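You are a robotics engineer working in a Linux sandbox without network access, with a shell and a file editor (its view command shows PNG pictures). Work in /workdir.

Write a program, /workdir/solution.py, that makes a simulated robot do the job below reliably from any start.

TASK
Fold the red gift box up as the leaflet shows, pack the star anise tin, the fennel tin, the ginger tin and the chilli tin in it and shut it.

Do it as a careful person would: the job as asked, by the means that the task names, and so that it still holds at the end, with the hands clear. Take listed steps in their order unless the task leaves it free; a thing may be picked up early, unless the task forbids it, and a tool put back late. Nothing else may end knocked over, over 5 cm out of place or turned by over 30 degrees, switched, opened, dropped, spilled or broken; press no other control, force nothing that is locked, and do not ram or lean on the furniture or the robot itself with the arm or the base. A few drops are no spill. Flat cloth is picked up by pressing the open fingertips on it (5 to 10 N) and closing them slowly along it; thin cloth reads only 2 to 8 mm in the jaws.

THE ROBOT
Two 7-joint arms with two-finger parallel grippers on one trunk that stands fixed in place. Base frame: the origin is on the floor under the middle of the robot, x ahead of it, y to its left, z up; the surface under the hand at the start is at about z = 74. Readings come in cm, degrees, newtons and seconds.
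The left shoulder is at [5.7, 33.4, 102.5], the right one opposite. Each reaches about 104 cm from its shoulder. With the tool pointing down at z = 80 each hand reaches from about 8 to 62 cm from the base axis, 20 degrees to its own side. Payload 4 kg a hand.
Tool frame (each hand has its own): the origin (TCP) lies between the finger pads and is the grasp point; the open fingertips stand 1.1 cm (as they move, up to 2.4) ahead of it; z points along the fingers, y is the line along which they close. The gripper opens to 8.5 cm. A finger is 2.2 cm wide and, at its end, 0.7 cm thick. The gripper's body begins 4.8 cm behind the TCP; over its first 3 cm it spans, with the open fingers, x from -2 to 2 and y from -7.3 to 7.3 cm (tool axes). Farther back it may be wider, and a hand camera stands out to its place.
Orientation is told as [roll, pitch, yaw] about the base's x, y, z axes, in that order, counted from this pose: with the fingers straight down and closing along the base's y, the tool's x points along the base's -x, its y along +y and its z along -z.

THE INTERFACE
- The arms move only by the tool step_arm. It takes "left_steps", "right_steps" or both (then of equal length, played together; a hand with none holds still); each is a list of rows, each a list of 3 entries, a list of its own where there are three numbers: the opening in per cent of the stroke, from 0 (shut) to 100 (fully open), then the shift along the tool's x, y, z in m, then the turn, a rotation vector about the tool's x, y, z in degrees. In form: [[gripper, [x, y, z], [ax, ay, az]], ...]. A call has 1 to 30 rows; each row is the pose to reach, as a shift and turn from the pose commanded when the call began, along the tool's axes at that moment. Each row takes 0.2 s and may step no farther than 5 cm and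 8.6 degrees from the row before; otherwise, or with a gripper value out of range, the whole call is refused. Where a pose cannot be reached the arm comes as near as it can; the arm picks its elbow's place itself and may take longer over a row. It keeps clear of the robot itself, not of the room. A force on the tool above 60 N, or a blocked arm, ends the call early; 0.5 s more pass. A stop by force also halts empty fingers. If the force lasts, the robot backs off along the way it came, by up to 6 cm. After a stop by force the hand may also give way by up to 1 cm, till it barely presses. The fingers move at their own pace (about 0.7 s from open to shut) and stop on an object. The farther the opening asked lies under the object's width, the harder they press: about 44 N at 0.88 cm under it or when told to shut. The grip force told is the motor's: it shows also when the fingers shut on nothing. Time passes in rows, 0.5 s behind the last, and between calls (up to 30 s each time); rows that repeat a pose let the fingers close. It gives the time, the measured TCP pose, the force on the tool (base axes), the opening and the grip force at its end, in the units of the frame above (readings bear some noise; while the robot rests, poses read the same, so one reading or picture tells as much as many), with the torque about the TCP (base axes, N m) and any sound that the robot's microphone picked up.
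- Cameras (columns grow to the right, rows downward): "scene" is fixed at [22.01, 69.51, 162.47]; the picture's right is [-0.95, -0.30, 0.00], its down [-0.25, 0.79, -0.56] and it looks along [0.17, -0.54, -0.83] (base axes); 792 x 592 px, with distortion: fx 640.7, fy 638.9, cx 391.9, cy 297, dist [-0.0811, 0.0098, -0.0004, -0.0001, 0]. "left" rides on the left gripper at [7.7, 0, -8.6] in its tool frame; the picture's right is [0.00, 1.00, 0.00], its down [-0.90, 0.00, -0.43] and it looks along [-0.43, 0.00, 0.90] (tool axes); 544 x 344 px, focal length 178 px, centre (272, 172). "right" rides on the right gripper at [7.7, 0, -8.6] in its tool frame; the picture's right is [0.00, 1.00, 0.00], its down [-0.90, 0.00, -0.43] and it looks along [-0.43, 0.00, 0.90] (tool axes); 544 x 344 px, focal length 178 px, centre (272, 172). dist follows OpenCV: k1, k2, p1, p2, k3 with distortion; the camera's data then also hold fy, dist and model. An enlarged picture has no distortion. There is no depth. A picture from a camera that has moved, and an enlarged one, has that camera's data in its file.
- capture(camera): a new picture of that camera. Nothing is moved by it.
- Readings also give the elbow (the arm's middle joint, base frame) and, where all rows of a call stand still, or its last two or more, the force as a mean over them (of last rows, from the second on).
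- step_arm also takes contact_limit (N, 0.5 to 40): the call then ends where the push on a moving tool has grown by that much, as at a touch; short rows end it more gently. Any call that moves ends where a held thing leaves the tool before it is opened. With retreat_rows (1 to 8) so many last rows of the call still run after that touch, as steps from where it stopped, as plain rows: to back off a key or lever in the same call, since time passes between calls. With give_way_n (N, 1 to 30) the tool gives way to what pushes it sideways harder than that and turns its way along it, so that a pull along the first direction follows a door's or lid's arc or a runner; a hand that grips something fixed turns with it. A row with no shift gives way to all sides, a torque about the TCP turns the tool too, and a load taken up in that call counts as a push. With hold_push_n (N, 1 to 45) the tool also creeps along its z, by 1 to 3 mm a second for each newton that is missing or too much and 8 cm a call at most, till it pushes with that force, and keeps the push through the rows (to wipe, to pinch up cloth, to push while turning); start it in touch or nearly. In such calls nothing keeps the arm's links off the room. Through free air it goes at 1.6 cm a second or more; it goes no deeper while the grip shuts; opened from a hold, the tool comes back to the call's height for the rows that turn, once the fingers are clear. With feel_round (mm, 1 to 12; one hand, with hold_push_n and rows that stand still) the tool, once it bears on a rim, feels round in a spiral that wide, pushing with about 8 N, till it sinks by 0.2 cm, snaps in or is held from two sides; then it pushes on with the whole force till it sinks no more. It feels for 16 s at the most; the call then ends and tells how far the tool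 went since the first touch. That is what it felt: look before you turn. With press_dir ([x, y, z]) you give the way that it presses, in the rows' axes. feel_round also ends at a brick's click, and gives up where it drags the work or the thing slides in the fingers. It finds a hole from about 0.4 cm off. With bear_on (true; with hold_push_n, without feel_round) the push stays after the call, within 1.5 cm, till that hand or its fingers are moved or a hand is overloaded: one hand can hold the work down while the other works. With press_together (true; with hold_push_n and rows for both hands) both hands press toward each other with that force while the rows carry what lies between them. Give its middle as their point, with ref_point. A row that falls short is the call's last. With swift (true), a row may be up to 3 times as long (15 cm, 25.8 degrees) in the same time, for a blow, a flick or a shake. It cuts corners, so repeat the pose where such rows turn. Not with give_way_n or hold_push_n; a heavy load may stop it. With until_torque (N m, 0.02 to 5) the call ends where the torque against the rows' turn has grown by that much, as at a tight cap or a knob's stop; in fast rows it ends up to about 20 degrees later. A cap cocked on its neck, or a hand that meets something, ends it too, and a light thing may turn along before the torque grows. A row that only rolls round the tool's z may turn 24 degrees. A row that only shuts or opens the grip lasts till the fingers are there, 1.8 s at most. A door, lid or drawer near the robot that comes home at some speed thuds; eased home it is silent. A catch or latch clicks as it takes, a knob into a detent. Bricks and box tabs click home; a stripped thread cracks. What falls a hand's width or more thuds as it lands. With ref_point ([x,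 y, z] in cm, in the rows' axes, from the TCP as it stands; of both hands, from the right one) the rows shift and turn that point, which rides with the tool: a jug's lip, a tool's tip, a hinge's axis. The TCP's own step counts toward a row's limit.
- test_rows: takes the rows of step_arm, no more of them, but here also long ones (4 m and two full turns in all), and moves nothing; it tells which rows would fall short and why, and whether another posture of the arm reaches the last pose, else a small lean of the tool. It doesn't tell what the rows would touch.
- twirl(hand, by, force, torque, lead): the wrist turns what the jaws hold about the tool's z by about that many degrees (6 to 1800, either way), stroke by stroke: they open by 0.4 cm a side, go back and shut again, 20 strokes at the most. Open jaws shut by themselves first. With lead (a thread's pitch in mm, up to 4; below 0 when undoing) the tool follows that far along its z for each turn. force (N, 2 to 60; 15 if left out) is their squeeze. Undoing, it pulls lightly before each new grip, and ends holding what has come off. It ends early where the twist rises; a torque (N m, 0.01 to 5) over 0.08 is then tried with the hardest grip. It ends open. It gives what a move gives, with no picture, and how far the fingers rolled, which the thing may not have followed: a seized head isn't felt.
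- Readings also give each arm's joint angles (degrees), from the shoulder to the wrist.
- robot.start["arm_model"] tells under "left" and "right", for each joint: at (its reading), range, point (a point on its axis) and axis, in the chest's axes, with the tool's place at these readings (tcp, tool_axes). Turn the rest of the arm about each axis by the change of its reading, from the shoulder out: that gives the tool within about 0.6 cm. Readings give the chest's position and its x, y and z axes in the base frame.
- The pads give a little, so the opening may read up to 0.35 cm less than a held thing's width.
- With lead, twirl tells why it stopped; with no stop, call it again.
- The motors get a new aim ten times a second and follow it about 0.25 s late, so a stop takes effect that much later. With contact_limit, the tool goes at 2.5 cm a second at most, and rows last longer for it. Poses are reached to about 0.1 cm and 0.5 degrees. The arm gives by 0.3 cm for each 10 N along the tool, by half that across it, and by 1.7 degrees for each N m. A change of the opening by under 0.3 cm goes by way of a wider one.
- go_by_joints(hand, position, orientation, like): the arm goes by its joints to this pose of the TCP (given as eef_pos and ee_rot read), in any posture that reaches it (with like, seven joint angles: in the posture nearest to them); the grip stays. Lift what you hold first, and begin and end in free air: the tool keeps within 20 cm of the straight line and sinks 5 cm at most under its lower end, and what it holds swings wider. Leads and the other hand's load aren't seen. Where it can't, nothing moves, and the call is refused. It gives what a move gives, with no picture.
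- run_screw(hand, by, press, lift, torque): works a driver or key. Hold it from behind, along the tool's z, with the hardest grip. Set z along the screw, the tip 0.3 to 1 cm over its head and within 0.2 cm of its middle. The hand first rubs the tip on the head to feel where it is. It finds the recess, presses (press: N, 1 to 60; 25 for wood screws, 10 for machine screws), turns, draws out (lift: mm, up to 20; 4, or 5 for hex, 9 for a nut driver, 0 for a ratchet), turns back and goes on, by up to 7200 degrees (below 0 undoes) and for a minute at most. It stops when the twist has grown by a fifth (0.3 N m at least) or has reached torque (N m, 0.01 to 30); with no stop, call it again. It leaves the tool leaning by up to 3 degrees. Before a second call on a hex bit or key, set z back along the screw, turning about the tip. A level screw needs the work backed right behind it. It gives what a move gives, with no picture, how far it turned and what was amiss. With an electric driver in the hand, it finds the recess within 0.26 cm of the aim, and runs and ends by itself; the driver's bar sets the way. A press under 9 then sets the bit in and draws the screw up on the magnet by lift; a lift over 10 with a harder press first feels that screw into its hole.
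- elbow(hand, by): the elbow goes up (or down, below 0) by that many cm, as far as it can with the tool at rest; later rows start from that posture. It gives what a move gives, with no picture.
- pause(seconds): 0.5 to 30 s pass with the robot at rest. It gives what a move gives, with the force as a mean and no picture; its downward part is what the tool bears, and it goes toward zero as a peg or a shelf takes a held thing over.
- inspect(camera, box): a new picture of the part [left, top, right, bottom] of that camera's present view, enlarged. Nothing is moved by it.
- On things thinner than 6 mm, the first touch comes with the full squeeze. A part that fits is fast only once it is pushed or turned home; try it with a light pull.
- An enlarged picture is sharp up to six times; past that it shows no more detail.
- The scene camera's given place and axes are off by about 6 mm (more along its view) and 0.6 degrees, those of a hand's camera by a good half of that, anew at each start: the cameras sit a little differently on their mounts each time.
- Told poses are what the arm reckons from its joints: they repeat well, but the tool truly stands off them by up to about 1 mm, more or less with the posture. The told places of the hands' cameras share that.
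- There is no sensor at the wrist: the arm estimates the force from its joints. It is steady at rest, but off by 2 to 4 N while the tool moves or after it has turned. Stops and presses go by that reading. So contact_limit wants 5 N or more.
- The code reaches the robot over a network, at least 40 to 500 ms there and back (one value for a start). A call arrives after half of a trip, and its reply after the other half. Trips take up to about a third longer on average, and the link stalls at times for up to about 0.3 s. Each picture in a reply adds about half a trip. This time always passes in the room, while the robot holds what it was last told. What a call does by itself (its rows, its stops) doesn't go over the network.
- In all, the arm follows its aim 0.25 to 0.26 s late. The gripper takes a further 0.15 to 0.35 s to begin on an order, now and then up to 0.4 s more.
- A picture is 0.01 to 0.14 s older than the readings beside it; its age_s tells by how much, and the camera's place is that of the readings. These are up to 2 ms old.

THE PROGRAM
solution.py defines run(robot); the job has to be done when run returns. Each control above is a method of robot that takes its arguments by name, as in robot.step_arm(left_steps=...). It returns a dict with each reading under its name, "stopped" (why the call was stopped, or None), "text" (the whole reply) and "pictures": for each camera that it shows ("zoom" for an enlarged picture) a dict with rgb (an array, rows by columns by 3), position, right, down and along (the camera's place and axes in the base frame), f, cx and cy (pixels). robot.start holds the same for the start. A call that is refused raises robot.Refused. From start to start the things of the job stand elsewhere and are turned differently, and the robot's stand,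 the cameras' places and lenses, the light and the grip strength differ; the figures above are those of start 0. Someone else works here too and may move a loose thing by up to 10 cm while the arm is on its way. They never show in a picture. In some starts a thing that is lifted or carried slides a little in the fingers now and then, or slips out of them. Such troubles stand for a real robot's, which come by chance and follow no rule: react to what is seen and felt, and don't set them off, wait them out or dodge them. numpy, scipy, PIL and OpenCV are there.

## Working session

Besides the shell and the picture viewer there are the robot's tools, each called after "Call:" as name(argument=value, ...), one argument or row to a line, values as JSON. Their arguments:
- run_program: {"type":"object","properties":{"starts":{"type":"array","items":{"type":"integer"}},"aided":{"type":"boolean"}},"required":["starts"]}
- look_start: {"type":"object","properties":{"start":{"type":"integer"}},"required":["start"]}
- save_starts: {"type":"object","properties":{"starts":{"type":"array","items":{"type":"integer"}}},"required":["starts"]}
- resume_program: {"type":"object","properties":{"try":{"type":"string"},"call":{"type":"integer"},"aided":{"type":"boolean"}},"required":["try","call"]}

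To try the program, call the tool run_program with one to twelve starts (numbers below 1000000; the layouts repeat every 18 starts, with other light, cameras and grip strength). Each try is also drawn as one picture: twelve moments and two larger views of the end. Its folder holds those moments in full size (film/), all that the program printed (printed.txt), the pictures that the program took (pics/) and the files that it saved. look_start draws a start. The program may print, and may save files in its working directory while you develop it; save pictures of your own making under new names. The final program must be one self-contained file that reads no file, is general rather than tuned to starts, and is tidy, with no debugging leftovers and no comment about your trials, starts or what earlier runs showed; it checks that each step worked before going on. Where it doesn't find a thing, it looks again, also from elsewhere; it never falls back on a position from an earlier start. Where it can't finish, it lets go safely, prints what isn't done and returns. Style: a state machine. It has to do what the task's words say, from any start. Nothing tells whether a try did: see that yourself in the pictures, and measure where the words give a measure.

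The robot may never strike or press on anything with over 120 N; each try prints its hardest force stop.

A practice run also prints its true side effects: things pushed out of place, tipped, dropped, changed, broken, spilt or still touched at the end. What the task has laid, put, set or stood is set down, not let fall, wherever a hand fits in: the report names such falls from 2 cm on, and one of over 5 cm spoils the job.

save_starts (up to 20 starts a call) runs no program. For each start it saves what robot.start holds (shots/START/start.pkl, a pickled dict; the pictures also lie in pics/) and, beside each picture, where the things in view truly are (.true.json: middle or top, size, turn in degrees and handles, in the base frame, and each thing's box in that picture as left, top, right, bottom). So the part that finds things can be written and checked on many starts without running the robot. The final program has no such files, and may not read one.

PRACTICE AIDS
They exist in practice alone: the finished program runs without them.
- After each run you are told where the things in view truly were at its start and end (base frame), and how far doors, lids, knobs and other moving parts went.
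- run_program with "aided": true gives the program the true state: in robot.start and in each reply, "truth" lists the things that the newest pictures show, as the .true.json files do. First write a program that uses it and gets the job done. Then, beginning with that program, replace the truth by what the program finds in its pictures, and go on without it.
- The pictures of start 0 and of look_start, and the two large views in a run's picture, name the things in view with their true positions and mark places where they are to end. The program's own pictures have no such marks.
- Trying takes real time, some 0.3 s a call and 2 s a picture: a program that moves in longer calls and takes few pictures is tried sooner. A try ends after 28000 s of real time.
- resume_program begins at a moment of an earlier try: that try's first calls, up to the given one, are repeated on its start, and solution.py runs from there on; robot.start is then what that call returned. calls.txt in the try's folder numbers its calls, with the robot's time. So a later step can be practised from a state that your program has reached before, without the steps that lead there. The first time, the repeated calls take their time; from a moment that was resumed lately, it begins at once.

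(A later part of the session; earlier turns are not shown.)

```bash
cd /workdir; for d in $(ls -d runs/* | tail -2); do echo $d; grep -v '^  \.' $d/log.txt | cut -c1-220 | head -50; done
```

```text
runs/058_start2
STEP SURVEY call 0 t 0.0
  survey 23 share 0.85 miss 381/372129 err [0.08 0.08 0.11]  |  (array([ 0.14,  0.15,  0.65, -0.26, -0.15, -0.14, -0.03, -0.3 ,  0.66,  0.12, -0.21,  0.24]), 73.98)
  tins 23 4 [0.3  0.21 0.5  0.4 ]
STEP FRONT_WALL call 23 t 65.2
  approach 27 share 0.63 miss 243/85214 err [-0.05  0.13 -0.11]  |  
  fit 43 share 0.85 miss 185/97607 err [0.09 0.11 0.25]  | lfe=-45 rfe=-45 x=33.6 y=16.3 yaw=-82.0 
STEP SLIDE 32 28 call 43 t 128.3
  approach 47 share 0.76 miss 291/65184 err [0.01 0.13 0.11]  |  
  fit 56 share 0.83 miss 199/105947 err [0.08 0.15 0.18]  | lfe=-45 rfe=-45 x=31.9 y=27.9 yaw=-90.0 
STEP HANDLE call 56 t 158.4
  approach 61 share 0.82 miss 431/145227 err [0.07 0.18 0.16]  |  
  fit 73 share 0.83 miss 215/108108 err [0.12 0.11 0.17]  | lfe=-45 lbe=46 rfe=-45 x=31.9 y=28.0 yaw=-90.0 
STEP BACK_WALL call 73 t 200.7
  approach 77 share 0.71 miss 108/63803 err [0.1  0.06 0.04]  |  
  fit 91 share 0.75 miss 358/109274 err [0.09 0.11 0.19] rw:0/-14 | lbe=5 rfe=-45 rw=-14 x=32.0 y=28.1 yaw=-90.0 
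STEP SLIDE 43 28 call 91 t 246.6
  approach 95 share 0.64 miss 920/68630 err [0.05 0.1  0.15]  |  
  fit 104 share 0.83 miss 278/76381 err [ 0.11  0.17 -0.14] rw:0/-14 | lfe=-45 lbe=5 rfe=-45 rw=-14 x=43.0 y=27.9 yaw=-90.0 
STEP EAR left front call 104 t 277.1
  approach 109 share 0.79 miss 596/112115 err [-0.01  0.09 -0.11]  |  
  fit 120 share 0.88 miss 224/73063 err [ 0.1   0.11 -0.26] rw:0/-14 | lfe=84 rfe=-45 rw=-14 x=43.5 y=28.0 yaw=-91.1 
STEP EAR left back call 120 t 321.8
  approach 125 share 0.72 miss 289/96468 err [ 0.07  0.05 -0.33]  |  
  fit 136 share 0.84 miss 275/87097 err [ 0.09  0.15 -0.19] rw:0/-14 | lfe=84 lbe=85 rfe=-45 rw=-14 x=43.5 y=28.0 yaw=-91.1 
STEP EAR right front call 136 t 363.7
  approach 140 share 0.84 miss 105/67346 err [ 0.04  0.11 -0.24]  |  
  fit 151 share 0.85 miss 246/84843 err [ 0.04  0.08 -0.  ] rw:0/-14 | lfe=84 lbe=85 rfe=82 rw=-14 x=43.6 y=28.1 yaw=-91.1 
STEP EAR right back call 151 t 403.8
  approach 155 share 0.73 miss 35/48241 err [0.08 0.07 0.19]  |  
  fit 165 share 0.86 miss 241/86385 err [0.05 0.08 0.02] rw:0/-14 | lfe=84 lbe=85 rfe=82 rbe=87 rw=-14 x=43.6 y=28.1 yaw=-91.1 
STEP SIDE_WALL right call 165 t 436.7
  approach 170 share 0.84 miss 38/110438 err [ 0.05  0.02 -0.3 ]  |  
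  ! 195 roll_inner_wall heard: click, click
  fit 209 share 0.65 miss 438/107847 err [0.08 0.08 0.17] rw:0/-14 | lfe=84 lbe=82 rw=-14 x=43.4 y=28.4 yaw=-92.3 
STEP SIDE_WALL left call 209 t 547.7
  approach 213 share 0.64 miss 29/36625 err [0.08 0.06 0.27]  |  
  ! 234 roll_inner_wall heard: click, click
  fit 246 share 0.62 miss 412/97207 err [0.14 0.11 0.09] lt:90/94 rw:0/-14 | rw=-14 x=43.4 y=27.5 yaw=-91.7 
  tins 246 0 
STEP SLIDE 44 16 call 246 t 635.9
  approach 250 share 0.56 miss 232/43940 err [ 0.13 -0.05  0.48]  |  
  fit 259 share 0.58 miss 464/92989 err [ 0.12  0.12 -0.32] lt:90/94 rw:0/-14 | rw=-14 x=43.9 y=15.9 yaw=-90.0 
  tins 259 0 
STEP WING left call 259 t 667.9
  approach 264 share 0.62 miss 0/26502 err [ 0.1   0.04 -0.18]  |  
  fit 275 share 0.58 miss 552/95966 err [ 0.15  0.07 -0.22] lt:90/93 rw:0/-14 | lw=89 rw=-14 x=43.9 y=15.8 yaw=-90.0 
  tins 275 0 
STEP WING right call 275 t 713.7
  approach 279 share 0.68 miss 113/27630 err [ 0.14  0.09 -0.17]  |  
  fit 289 share 0.64 miss 6/95634 err [ 0.13  0.1  -0.34] lt:90/93 li:90/86 | lw=89 rw=91 x=43.9 y=16.0 yaw=-90.0 
runs/058_start3
STEP SURVEY call 0 t 0.0
  survey 24 share 0.84 miss 445/385263 err [-0.04  0.06  0.37]  |  (array([ 0.35,  0.18,  0.52, -0.23,  0.28, -0.09, -0.21, -0.13,  0.07,  0.3 ,  0.4 , -0.12]), 73.9)
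  tins 24 4 [0.18 0.27 0.39 0.63]
STEP FRONT_WALL call 24 t 69.6
  approach 29 share 0.72 miss 570/92318 err [ 0.08 -0.04  0.33]  |  
Trying to raise the front wall: the box is not held
  fit 39 share 0.72 miss 224/146723 err [0.04 0.01 0.13]  | x=46.0 y=25.6 yaw=34.8 
STEP FRONT_WALL call 39 t 107.8
  approach 44 share 0.71 miss 543/92542 err [ 0.06 -0.04  0.09]  |  
Trying to raise the front wall: the box is not held
  fit 54 share 0.72 miss 210/149839 err [0.03 0.05 0.03]  | x=44.9 y=24.8 yaw=34.8 
STEP FRONT_WALL call 54 t 144.9
  approach 59 share 0.74 miss 575/92299 err [ 0.04 -0.03  0.01]  |  
Trying to raise the front wall: the box is not held
  fit 68 share 0.65 miss 219/152025 err [ 0.08 -0.01 -0.1 ]  | x=43.8 y=24.1 yaw=34.8 
STEP FRONT_WALL call 68 t 182.2
  approach 73 share 0.62 miss 505/76963 err [-0.03 -0.18 -0.51]  |  
Trying to raise the front wall: the box is not held
  fit 82 share 0.71 miss 146/149713 err [ 0.02  0.08 -0.03]  | x=44.6 y=24.5 yaw=34.8 
STEP FRONT_WALL call 82 t 216.5
  approach 87 share 0.61 miss 505/75807 err [-0.06 -0.11 -0.41]  |  
Trying to raise the front wall: the box is not held
END x=44.6 y=24.5 yaw=34.8 {'st': (42.5, -29.5, 76.0, 0), 'fe': (42.1, -21.7, 76.0, 0), 'gi': (34.7, -29.8, 76.0, 0)} real 205 cpu 13
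```

```bash
cd /workdir; ls; wc -l src/*.py; nproc
```

```text
dev
ed.py
mk.sh
off.sh
pics
rect.py
runs
sheet.py
shots
solution.py
src
start0
summ.py
summ2.py
  281 src/1_model.py
  196 src/2_hands.py
  265 src/3_eyes.py
  178 src/4_work.py
  411 src/5_steps.py
   87 src/6_job.py
 1418 total
2
```

```bash
cd /workdir; cat src/1_model.py src/2_hands.py
```

```text
"""Fold the flat gift box, pack the four spice tins into it and shut it.

The program is a state machine. After every step it looks at the box with both
hand cameras, fits a hinged model of the card to the pictures, and takes the
first step of the leaflet that is not done yet; a step that failed is thus
simply taken again.

Lengths are in cm, angles in degrees and forces in N. In the box frame u points
to the right, v from the front wall to the back wall and w up.
"""
import re
from collections import Counter, namedtuple
from enum import Enum
from itertools import product

import cv2
import numpy as np
from scipy.spatial.distance import cdist
from scipy.spatial.transform import Rotation

TABLE = 74.0
HANDS = ("left", "right")
OTHER = {"left": "right", "right": "left"}
SIGN = {"left": -1, "right": 1, "front": -1, "back": 1}
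U, V, UP = np.eye(3)


class Trouble(Exception):
    """A step did not go as it should."""


def require(condition, complaint):
    if not condition:
        raise Trouble(complaint)


# ---------------------------------------------------------------- geometry

def unit(vector):
    return np.asarray(vector, float) / np.linalg.norm(vector)


def turn(axis, angle):
    """The rotation matrix for an angle about an axis."""
    return cv2.Rodrigues(unit(axis) * np.radians(angle))[0]


def rotvec(matrix):
    return np.degrees(Rotation.from_matrix(matrix).as_rotvec())


def from_rotvec(vector):
    return cv2.Rodrigues(np.radians(vector))[0]


def swing(start, toward, angle):
    """The direction that lies by an angle from one unit vector toward another."""
    return start * np.cos(np.radians(angle)) + toward * np.sin(np.radians(angle))


def wrap(angle):
    return (angle + 180) % 360 - 180


def span(first, last, step):
    """Even values from first to last, no more than a step apart."""
    return np.linspace(first, last, 2 + int(abs(last - first) / step))


def tool_axes(along, camera):
    """Tool axes with the fingers along one direction and the camera toward another."""
    z = unit(along)
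    x = unit(camera - z * (camera @ z))
    return np.stack([x, np.cross(z, x), z], 1)


def leaning(toward, angle, camera):
    """Axes of a downward tool whose wrist leans toward a level direction."""
    return turn(np.cross(UP, toward), angle) @ tool_axes(-UP, camera)


# ------------------------------------------------------------- the gripper

STROKE = 8.5
HALF_FINGER = 1.1
CAMERA_PLACE = np.array([7.7, 0, -8.6])
# The corners of the shut fingers' end, from the middle between the fingertips.
TIP_CORNERS = np.array([(a * HALF_FINGER, b * y, z) for a in (-1, 1) for b in (-1, 1)
                        for y, z in ((0.75, 0), (1.3, -0.6))])


def tip_ahead(opening):
    """How far the fingertips stand ahead of the TCP."""
    return np.interp(opening, np.linspace(0, STROKE, 9),
                     [2.40, 2.42, 2.39, 2.32, 2.20, 2.02, 1.78, 1.48, 1.09])


class Pose(namedtuple("Pose", "place axes opening")):
    """The TCP's place, the tool's axes (as columns) and the opening of the fingers."""

    @classmethod
    def at_tip(cls, tip, axes, opening=0.0):
        return cls(tip - axes[:, 2] * tip_ahead(opening), axes, opening)

    def tip(self):
        return self.place + self.axes[:, 2] * tip_ahead(self.opening)

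    def shifted(self, shift):
        return self._replace(place=self.place + shift)

    def backed(self, distance):
        return self.shifted(-self.axes[:, 2] * distance)

    def opened(self, opening):
        return self._replace(opening=opening)

    def balls(self):
        """Centres and radii of balls that fill the fingers, links, camera and wrist."""
        half, tip = self.opening / 2, tip_ahead(self.opening)
        balls = [(0, 0, -6.8, 2), (0, 0, -11.3, 3.8), (5.8, 0, -15.3, 2.2)]
        balls += [(0, 0, -z, 4.7) for z in range(16, 33, 4)]
        for s in (-1, 1):
            balls += [(7.6, s * 0.6, -9.8, 2.3), (5.8, s * 2.6, -15.3, 2.2), (-4, s, -10, 1.8)]
            for z, radius in ((0.45, 0.45), (1.3, 0.65), (2.3, 0.65), (3.3, 0.65), (4.4, 0.85)):
                balls += [(x, s * (half + radius), tip - z, radius) for x in (-0.6, 0.6)]
            knuckle = (5.5 + half / 6, tip - 8.8 - half / 4)
            for y, z in np.linspace((half + 2.4, tip - 5), knuckle, 4):
                balls.append((0, s * y, z, 0.9))
            for y, z in np.linspace((half + 0.9, tip - 5.2), (2.8, -7), 4):
                balls += [(x, s * y, z, 0.9) for x in (-1.2, 1.2)]
        balls = np.array(balls)
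        return balls[:, :3] @ self.axes.T + self.place, balls[:, 3]


def gap(balls, others):
    """The least distance between two sets of balls."""
    return (cdist(balls[0], others[0]) - balls[1][:, None] - others[1]).min()


# ----------------------------------------------------------------- the box

CARD = 0.3
WALL = 6.09          # height of the walls
HALF_DEPTH = 6.15    # v of the back wall's hinge
EAR_HINGE = 10.0     # u of the ears' hinges, and of the middle of a finished side wall
EAR = 5.62
SIDE_HINGE = 10.32
SIDE_END = 23.0
WING_HINGE = 9.2
LID = 11.98
TIN_RADIUS, TIN_HEIGHT = 2.3, 3.2

Panel = namedtuple("Panel", "parent hinge axis outline")


def cut_blank():
    """The panels of the flat blank, each after the one that it hangs on."""
    def panel(parent, hinge, outline):
        hinge = np.array([*hinge, CARD / 2])
        outline = np.array(outline, np.float32)
        if cv2.contourArea(outline, oriented=True) < 0:
            outline = outline[::-1]
        return Panel(parent, hinge, np.cross(hinge, UP),
                     np.c_[outline, np.full(len(outline), CARD / 2)])

    def both_sides(half):
        return half + [(-u, v) for u, v in half[::-1]]

    panels = {
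        "base": panel(None, (0, 0), both_sides([(10.3, -6.15), (10.3, 6.15)])),
        "front": panel("base", (0, -6.15), both_sides(
            [(10, -6.15), (10, -12.24), (1.1, -12.24), (0.95, -11.7), (0.5, -11.25)])),
        "back": panel("base", (0, 6.15), both_sides([(10, 6.15), (10, 12.24)])),
        "lid": panel("back", (0, 12.24), both_sides([(9.2, 12.24), (9.2, 24.22)])),
        "tuck": panel("lid", (0, 24.22), both_sides(
            [(8.7, 24.22), (8.7, 27.3), (8.4, 28.4), (7.5, 29.3), (6.4, 29.6)])),
    }
    ear = [(10, 6.45), (15.2, 6.45), (15.62, 6.9), (15.62, 10.4), (13.2, 11.75), (10, 11.95)]
    wing = [(9.2, 12.5), (10.6, 12.8), (11.9, 13.8), (13.2, 15.6), (14.33, 17.6), (14.33, 21.7),
            (9.2, 23.5)]
    for side in HANDS:
        for name, parent, outline in (
                ("front ear", "front", [(u, -v) for u, v in ear]),
                ("back ear", "back", ear),
                ("outer", "base", [(10.32, -6.25), (16.43, -6.25), (16.43, 6.25), (10.32, 6.25)]),
                ("top", side + " outer", [(16.43, -5.88), (17.1, -5.85), (17.1, 5.85), (16.43, 5.88)]),
                ("inner", side + " top", [(17.1, -5.85), (23, -5.55), (23, 5.55), (17.1, 5.85)]),
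                ("wing", "lid", wing)):
            outline = [(SIGN[side] * u, v) for u, v in outline]
            panels[f"{side} {name}"] = panel(parent, (outline[0][0], 0), outline)
    return panels


def dot_panel(outline):
    """Points all over a panel."""
    edges = [np.linspace(a, b, 2 + int(np.linalg.norm(b - a)))
             for a, b in zip(outline, np.roll(outline, -1, 0))]
    middle = outline.mean(0)
    return np.vstack([middle + (np.vstack(edges) - middle) * f for f in (1, 0.65, 0.3)])


PANELS = cut_blank()
HINGES = [name for name in PANELS if name != "base"]
DOTS = {name: dot_panel(panel.outline) for name, panel in PANELS.items()}


class Box(dict):
    """Where the box stands (x, y, z, yaw) and how far each panel is folded."""

    @classmethod
    def flat(cls, x, y, yaw):
        return cls(dict.fromkeys(HINGES, 0.0), x=x, y=y, z=TABLE, yaw=yaw)

    def but(self, changes):
        return Box({name: float(value) for name, value in {**self, **changes}.items()})

    @property
    def origin(self):
        return np.array([self["x"], self["y"], self["z"]])

    @property
    def axes(self):
        return turn(UP, self["yaw"])

    def point(self, local):
        return self.origin + self.axes @ local

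    def local(self, point):
        return (point - self.origin) @ self.axes

    def pose(self, tip, axes, opening=0.0):
        """The hand's pose for a fingertip place and tool axes in the box frame."""
        return Pose.at_tip(self.point(tip), self.axes @ axes, opening)

    def frames(self):
        """For each panel, the rotation and shift from the flat blank into the room."""
        frames = {"base": (self.axes, self.origin)}
        for name in HINGES:
            panel = PANELS[name]
            axes, shift = frames[panel.parent]
            folded = axes @ turn(panel.axis, self[name])
            frames[name] = folded, shift + (axes - folded) @ panel.hinge
        return frames

    def dots(self):
        return np.vstack([DOTS[name] @ axes.T + shift
                          for name, (axes, shift) in self.frames().items()])


class Flap(namedtuple("Flap", "hinge flat inward")):
    """A hinge in the box frame: a point on it, the flap's way at 0 and at 90 degrees."""

    def along(self, angle):
        return swing(self.flat, self.inward, angle)

    def normal(self, angle):
        return self.along(angle + 90)

    def point(self, angle, radius, inside=-CARD / 2):
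        """A point at some distance from the hinge; by default, on the outer face."""
        return self.hinge + self.along(angle) * radius + self.normal(angle) * inside


def wall_flap(end, u=0.0):
    return Flap(np.array([u, SIGN[end] * HALF_DEPTH, CARD / 2]), SIGN[end] * V, UP)


def ear_flap(side, end, wall_angle, height=0.0):
    wall = wall_flap(end, SIGN[side] * EAR_HINGE)
    return Flap(wall.point(wall_angle, height, 0), SIGN[side] * U, wall.normal(wall_angle))


def lid_flap(back_angle, u=0.0):
    back = wall_flap("back", u)
    return Flap(back.point(back_angle, WALL, 0), back.along(back_angle), back.normal(back_angle))


def tuck_flap(lid, lid_angle):
    return Flap(lid.point(lid_angle, LID, 0), lid.along(lid_angle), lid.normal(lid_angle))


# --------------------------------------------------------- moving the hands

class Arm:
    """The kinematics of one arm."""

    def __init__(self, start, hand):
        model = start["arm_model"][hand]
        chest, axes = np.array(start["chest position"]), np.array(start["chest axes"])
        self.sign = -SIGN[hand]
        self.zero = np.array(model["at"])
        self.low, self.high = np.array(model["range"]).T
        self.points = np.array(model["point"]) @ axes + chest
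        self.joint_axes = np.array(model["axis"]) @ axes
        self.tcp = np.array(model["tcp"]) @ axes + chest
        self.tool = from_rotvec(rotvec((np.array(model["tool_axes"]) @ axes).T))

    def forward(self, joints):
        """The tool's pose, and the joints' places and axes."""
        rotation, shift, points, axes = np.eye(3), np.zeros(3), [], []
        for point, axis, angle in zip(self.points, self.joint_axes, joints - self.zero):
            points.append(rotation @ point + shift)
            axes.append(rotation @ axis)
            rotation = rotation @ turn(axis, angle)
            shift = points[-1] - rotation @ point
        return Pose(rotation @ self.tcp + shift, rotation @ self.tool, 0), np.array(points), np.array(axes)

    def posture(self, pose):
        """The joint angles for a pose, with the elbow up."""
        wrist = pose.backed(np.linalg.norm(self.tcp - self.points[5])).place - self.points[0]
        bearing = np.degrees(np.arctan2(wrist[1], wrist[0]))
        heading = np.degrees(np.arctan2(pose.axes[1, 0] + pose.axes[0, 1],
                                        pose.axes[0, 0] - pose.axes[1, 1]))
        joints = np.array([-self.sign * bearing, 35, 0, 95, 0, 50, self.sign * (bearing - heading)])
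        weights = np.array([1, 1, 0.15, 1, 1, 1, 1])
        for _ in range(60):
            now, points, axes = self.forward(joints)
            error = np.r_[(pose.place - now.place) / 30, np.radians(rotvec(pose.axes @ now.axes.T))]
            if np.linalg.norm(error) < 1e-3:
                break
            slope = np.vstack([np.cross(axes, now.place - points).T / 30, axes.T]) * weights
            change = weights * (slope.T @ np.linalg.solve(slope @ slope.T + 1e-3 * np.eye(6), error))
            joints += np.degrees(change) * min(1, 0.4 / np.abs(change).max())
        return wrap(joints)

    def ease(self, pose):
        """How many degrees the joints stay from their ends at a pose."""
        joints = self.posture(pose)
        miss = np.linalg.norm(self.forward(joints)[0].place - pose.place)
        return np.minimum(joints - self.low, self.high - joints).min() - 10 * miss

    def balls(self, pose):
        """Balls along the arm's links, from its foot to the wrist."""
        points = self.forward(self.posture(pose))[1]
        centres = np.linspace(points[:-1], points[1:], 5).reshape(-1, 3)
        return centres, np.full(len(centres), 5.0)


class Hands:
    """Moves both hands along poses and keeps track of where they were sent."""

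    def __init__(self, robot):
        self.robot = robot
        self.reading = robot.start
        self.arms = {hand: Arm(robot.start, hand) for hand in HANDS}
        self.aim = {hand: self.measured(hand) for hand in HANDS}
        self.clicks = 0

    def measured(self, hand):
        axes = Rotation.from_euler("xyz", self.reading[hand + "_ee_rot"], degrees=True).as_matrix()
        return Pose(np.array(self.reading[hand + "_eef_pos"]), axes * [-1, 1, -1], self.width(hand))

    def width(self, hand):
        return self.reading[hand + "_grip_width"]

    def force(self, hand):
        return np.array(self.reading.get(hand + "_mean force", self.reading[hand + "_force"]))

    def joints(self, hand):
        return np.array(self.reading[hand + "_joint angles"])

    def resync(self, hand):
        self.aim[hand] = self.measured(hand).opened(self.aim[hand].opening)

    def send(self, paths, **options):
        """Play up to 30 poses of each hand in one call."""
        for hand, path in paths.items():
            start = self.aim[hand]
            options[hand + "_steps"] = [
                [float(np.clip(100 * pose.opening / STROKE, 0, 100)),
                 ((pose.place - start.place) @ start.axes / 100).tolist(),
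                 rotvec(start.axes.T @ pose.axes).tolist()] for pose in path]
        self.reading = self.robot.step_arm(**options)
        self.clicks += "".join(re.findall("heard:.*", self.reading["text"])).count("click")
        for hand, path in paths.items():
            self.aim[hand] = path[-1]

    def play(self, paths, carrying=False):
        """Play poses row by row, going on after harmless interruptions."""
        while any(paths.values()):
            self.send({hand: path[:30] for hand, path in paths.items()})
            stop, done = self.reading["stopped"], 30
            short = re.search(r"out of reach.*?row (\d+).*short by ([\d.]+) cm and ([\d.]+)",
                              self.reading["text"])
            if stop or short:
                row = short or re.search(r"row (\d+)", stop)
                done = int(row[1]) if row else done
                for hand, path in paths.items():
                    self.aim[hand] = path[:done][-1]
                    self.resync(hand)
                require(not stop or ("left the tool" in stop and not carrying), stop)
                require(not short or (float(short[2]) < 1.5 and float(short[3]) < 10),
                        "a pose is out of reach")
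            paths = {hand: path[done:] for hand, path in paths.items()}

    def rows(self, hand, poses, step=4.0, turning=8.0):
        """Poses with more between them, so that no row is too long."""
        rows, last = [], self.aim[hand]
        for pose in poses:
            shift, twist = pose.place - last.place, rotvec(last.axes.T @ pose.axes)
            count = 1 + int(max(np.linalg.norm(shift) / step, np.linalg.norm(twist) / turning))
            rows += [Pose(last.place + shift * f, last.axes @ from_rotvec(twist * f),
                          last.opening + (pose.opening - last.opening) * f)
                     for f in np.arange(1, count + 1) / count]
            last = pose
        return rows

    def move(self, hand, *poses, step=4.0, turning=8.0, rest=0, carrying=False):
        rows = self.rows(hand, poses, step, turning)
        self.play({hand: rows + rows[-1:] * rest}, carrying)

    def grip(self, hand, opening):
        """Open or shut the fingers and return the width at which they end."""
        if opening != self.aim[hand].opening:
            self.move(hand, self.aim[hand].opened(opening))
        return self.width(hand)

    def press(self, hand, force, keep=False):
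        """Press straight down; with keep, go on pressing till the hand is moved."""
        self.send({hand: [self.aim[hand]] * 5}, hold_push_n=force, bear_on=keep,
                  press_dir=(-UP @ self.aim[hand].axes).tolist())
        self.resync(hand)
        require(not self.reading["stopped"], self.reading["stopped"])

    def touch(self, hand, pose, force):
        """Go gently toward a pose and tell whether something was met on the way."""
        self.send({hand: self.rows(hand, [pose], step=0.4)}, contact_limit=force)
        if self.reading["stopped"]:
            self.resync(hand)
        return bool(self.reading["stopped"])

    def by_joints(self, hand, pose):
        """Go to a pose in free air, taking the posture with the elbow up."""
        arm = self.arms[hand]
        angles = Rotation.from_matrix(pose.axes * [-1, 1, -1]).as_euler("xyz", degrees=True)
        self.reading = self.robot.go_by_joints(
            hand=hand, position=pose.place.tolist(), orientation=angles.tolist(),
            like=np.clip(arm.posture(pose), arm.low, arm.high).tolist())
        self.resync(hand)

    def route(self, hand, goal, things, later):
        """Poses that lead to the goal clear of the things and of the other hand.

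        The wrist turns the way round that leaves it free to go on to a later pose.
        """
        arm, start = self.arms[hand], self.aim[hand]
        posture, roll = arm.posture(goal), arm.posture(later)[6]
        posture[6] = roll + wrap(posture[6] - roll)
        postures = np.linspace(self.joints(hand), posture, 13)
        turns = [start.axes] + [arm.forward(q)[0].axes for q in postures[1:-1]] + [goal.axes]
        things = [np.concatenate(pair) for pair in zip(things, self.aim[OTHER[hand]].balls())]
        wanted = min(2.5, gap(start.balls(), things) - 0.3, gap(goal.balls(), things) - 0.3)
        top = max(start.place[2], goal.place[2])
        ends = [(start.place, goal.place)]
        ends += [(np.r_[start.place[:2], z], np.r_[goal.place[:2], z]) for z in (top, top + 6, top + 12)]
        ends += [(end, end) for back, out, place in product((8, 0), (0, 12), ends[1])
                 for end in [place + (-back, arm.sign * out, 0)]]
        rated = []
        for first, last in ends:
            way = [Pose(place, axes, start.opening)
                   for place, axes in zip(np.linspace(first, last, len(turns)), turns)] + [goal]
            rows = self.rows(hand, way, step=3)
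            lack = max(wanted - min(gap(pose.balls(), things) for pose in rows), 0)
            lack += 5 * (first is not start.place and min(map(arm.ease, way[:-1:4])) < -8)
            if lack == 0:
                return rows
            rated.append((lack, rows))
        lack, rows = min(rated, key=lambda entry: entry[0])
        require(lack < 2.2, f"there is no free way for the {hand} hand")
        return rows

    def travel(self, hand, goal, things, later=None):
        """Go to a pose through free air."""
        self.play({hand: self.route(hand, goal, things, later or goal)})
        self.resync(hand)
```

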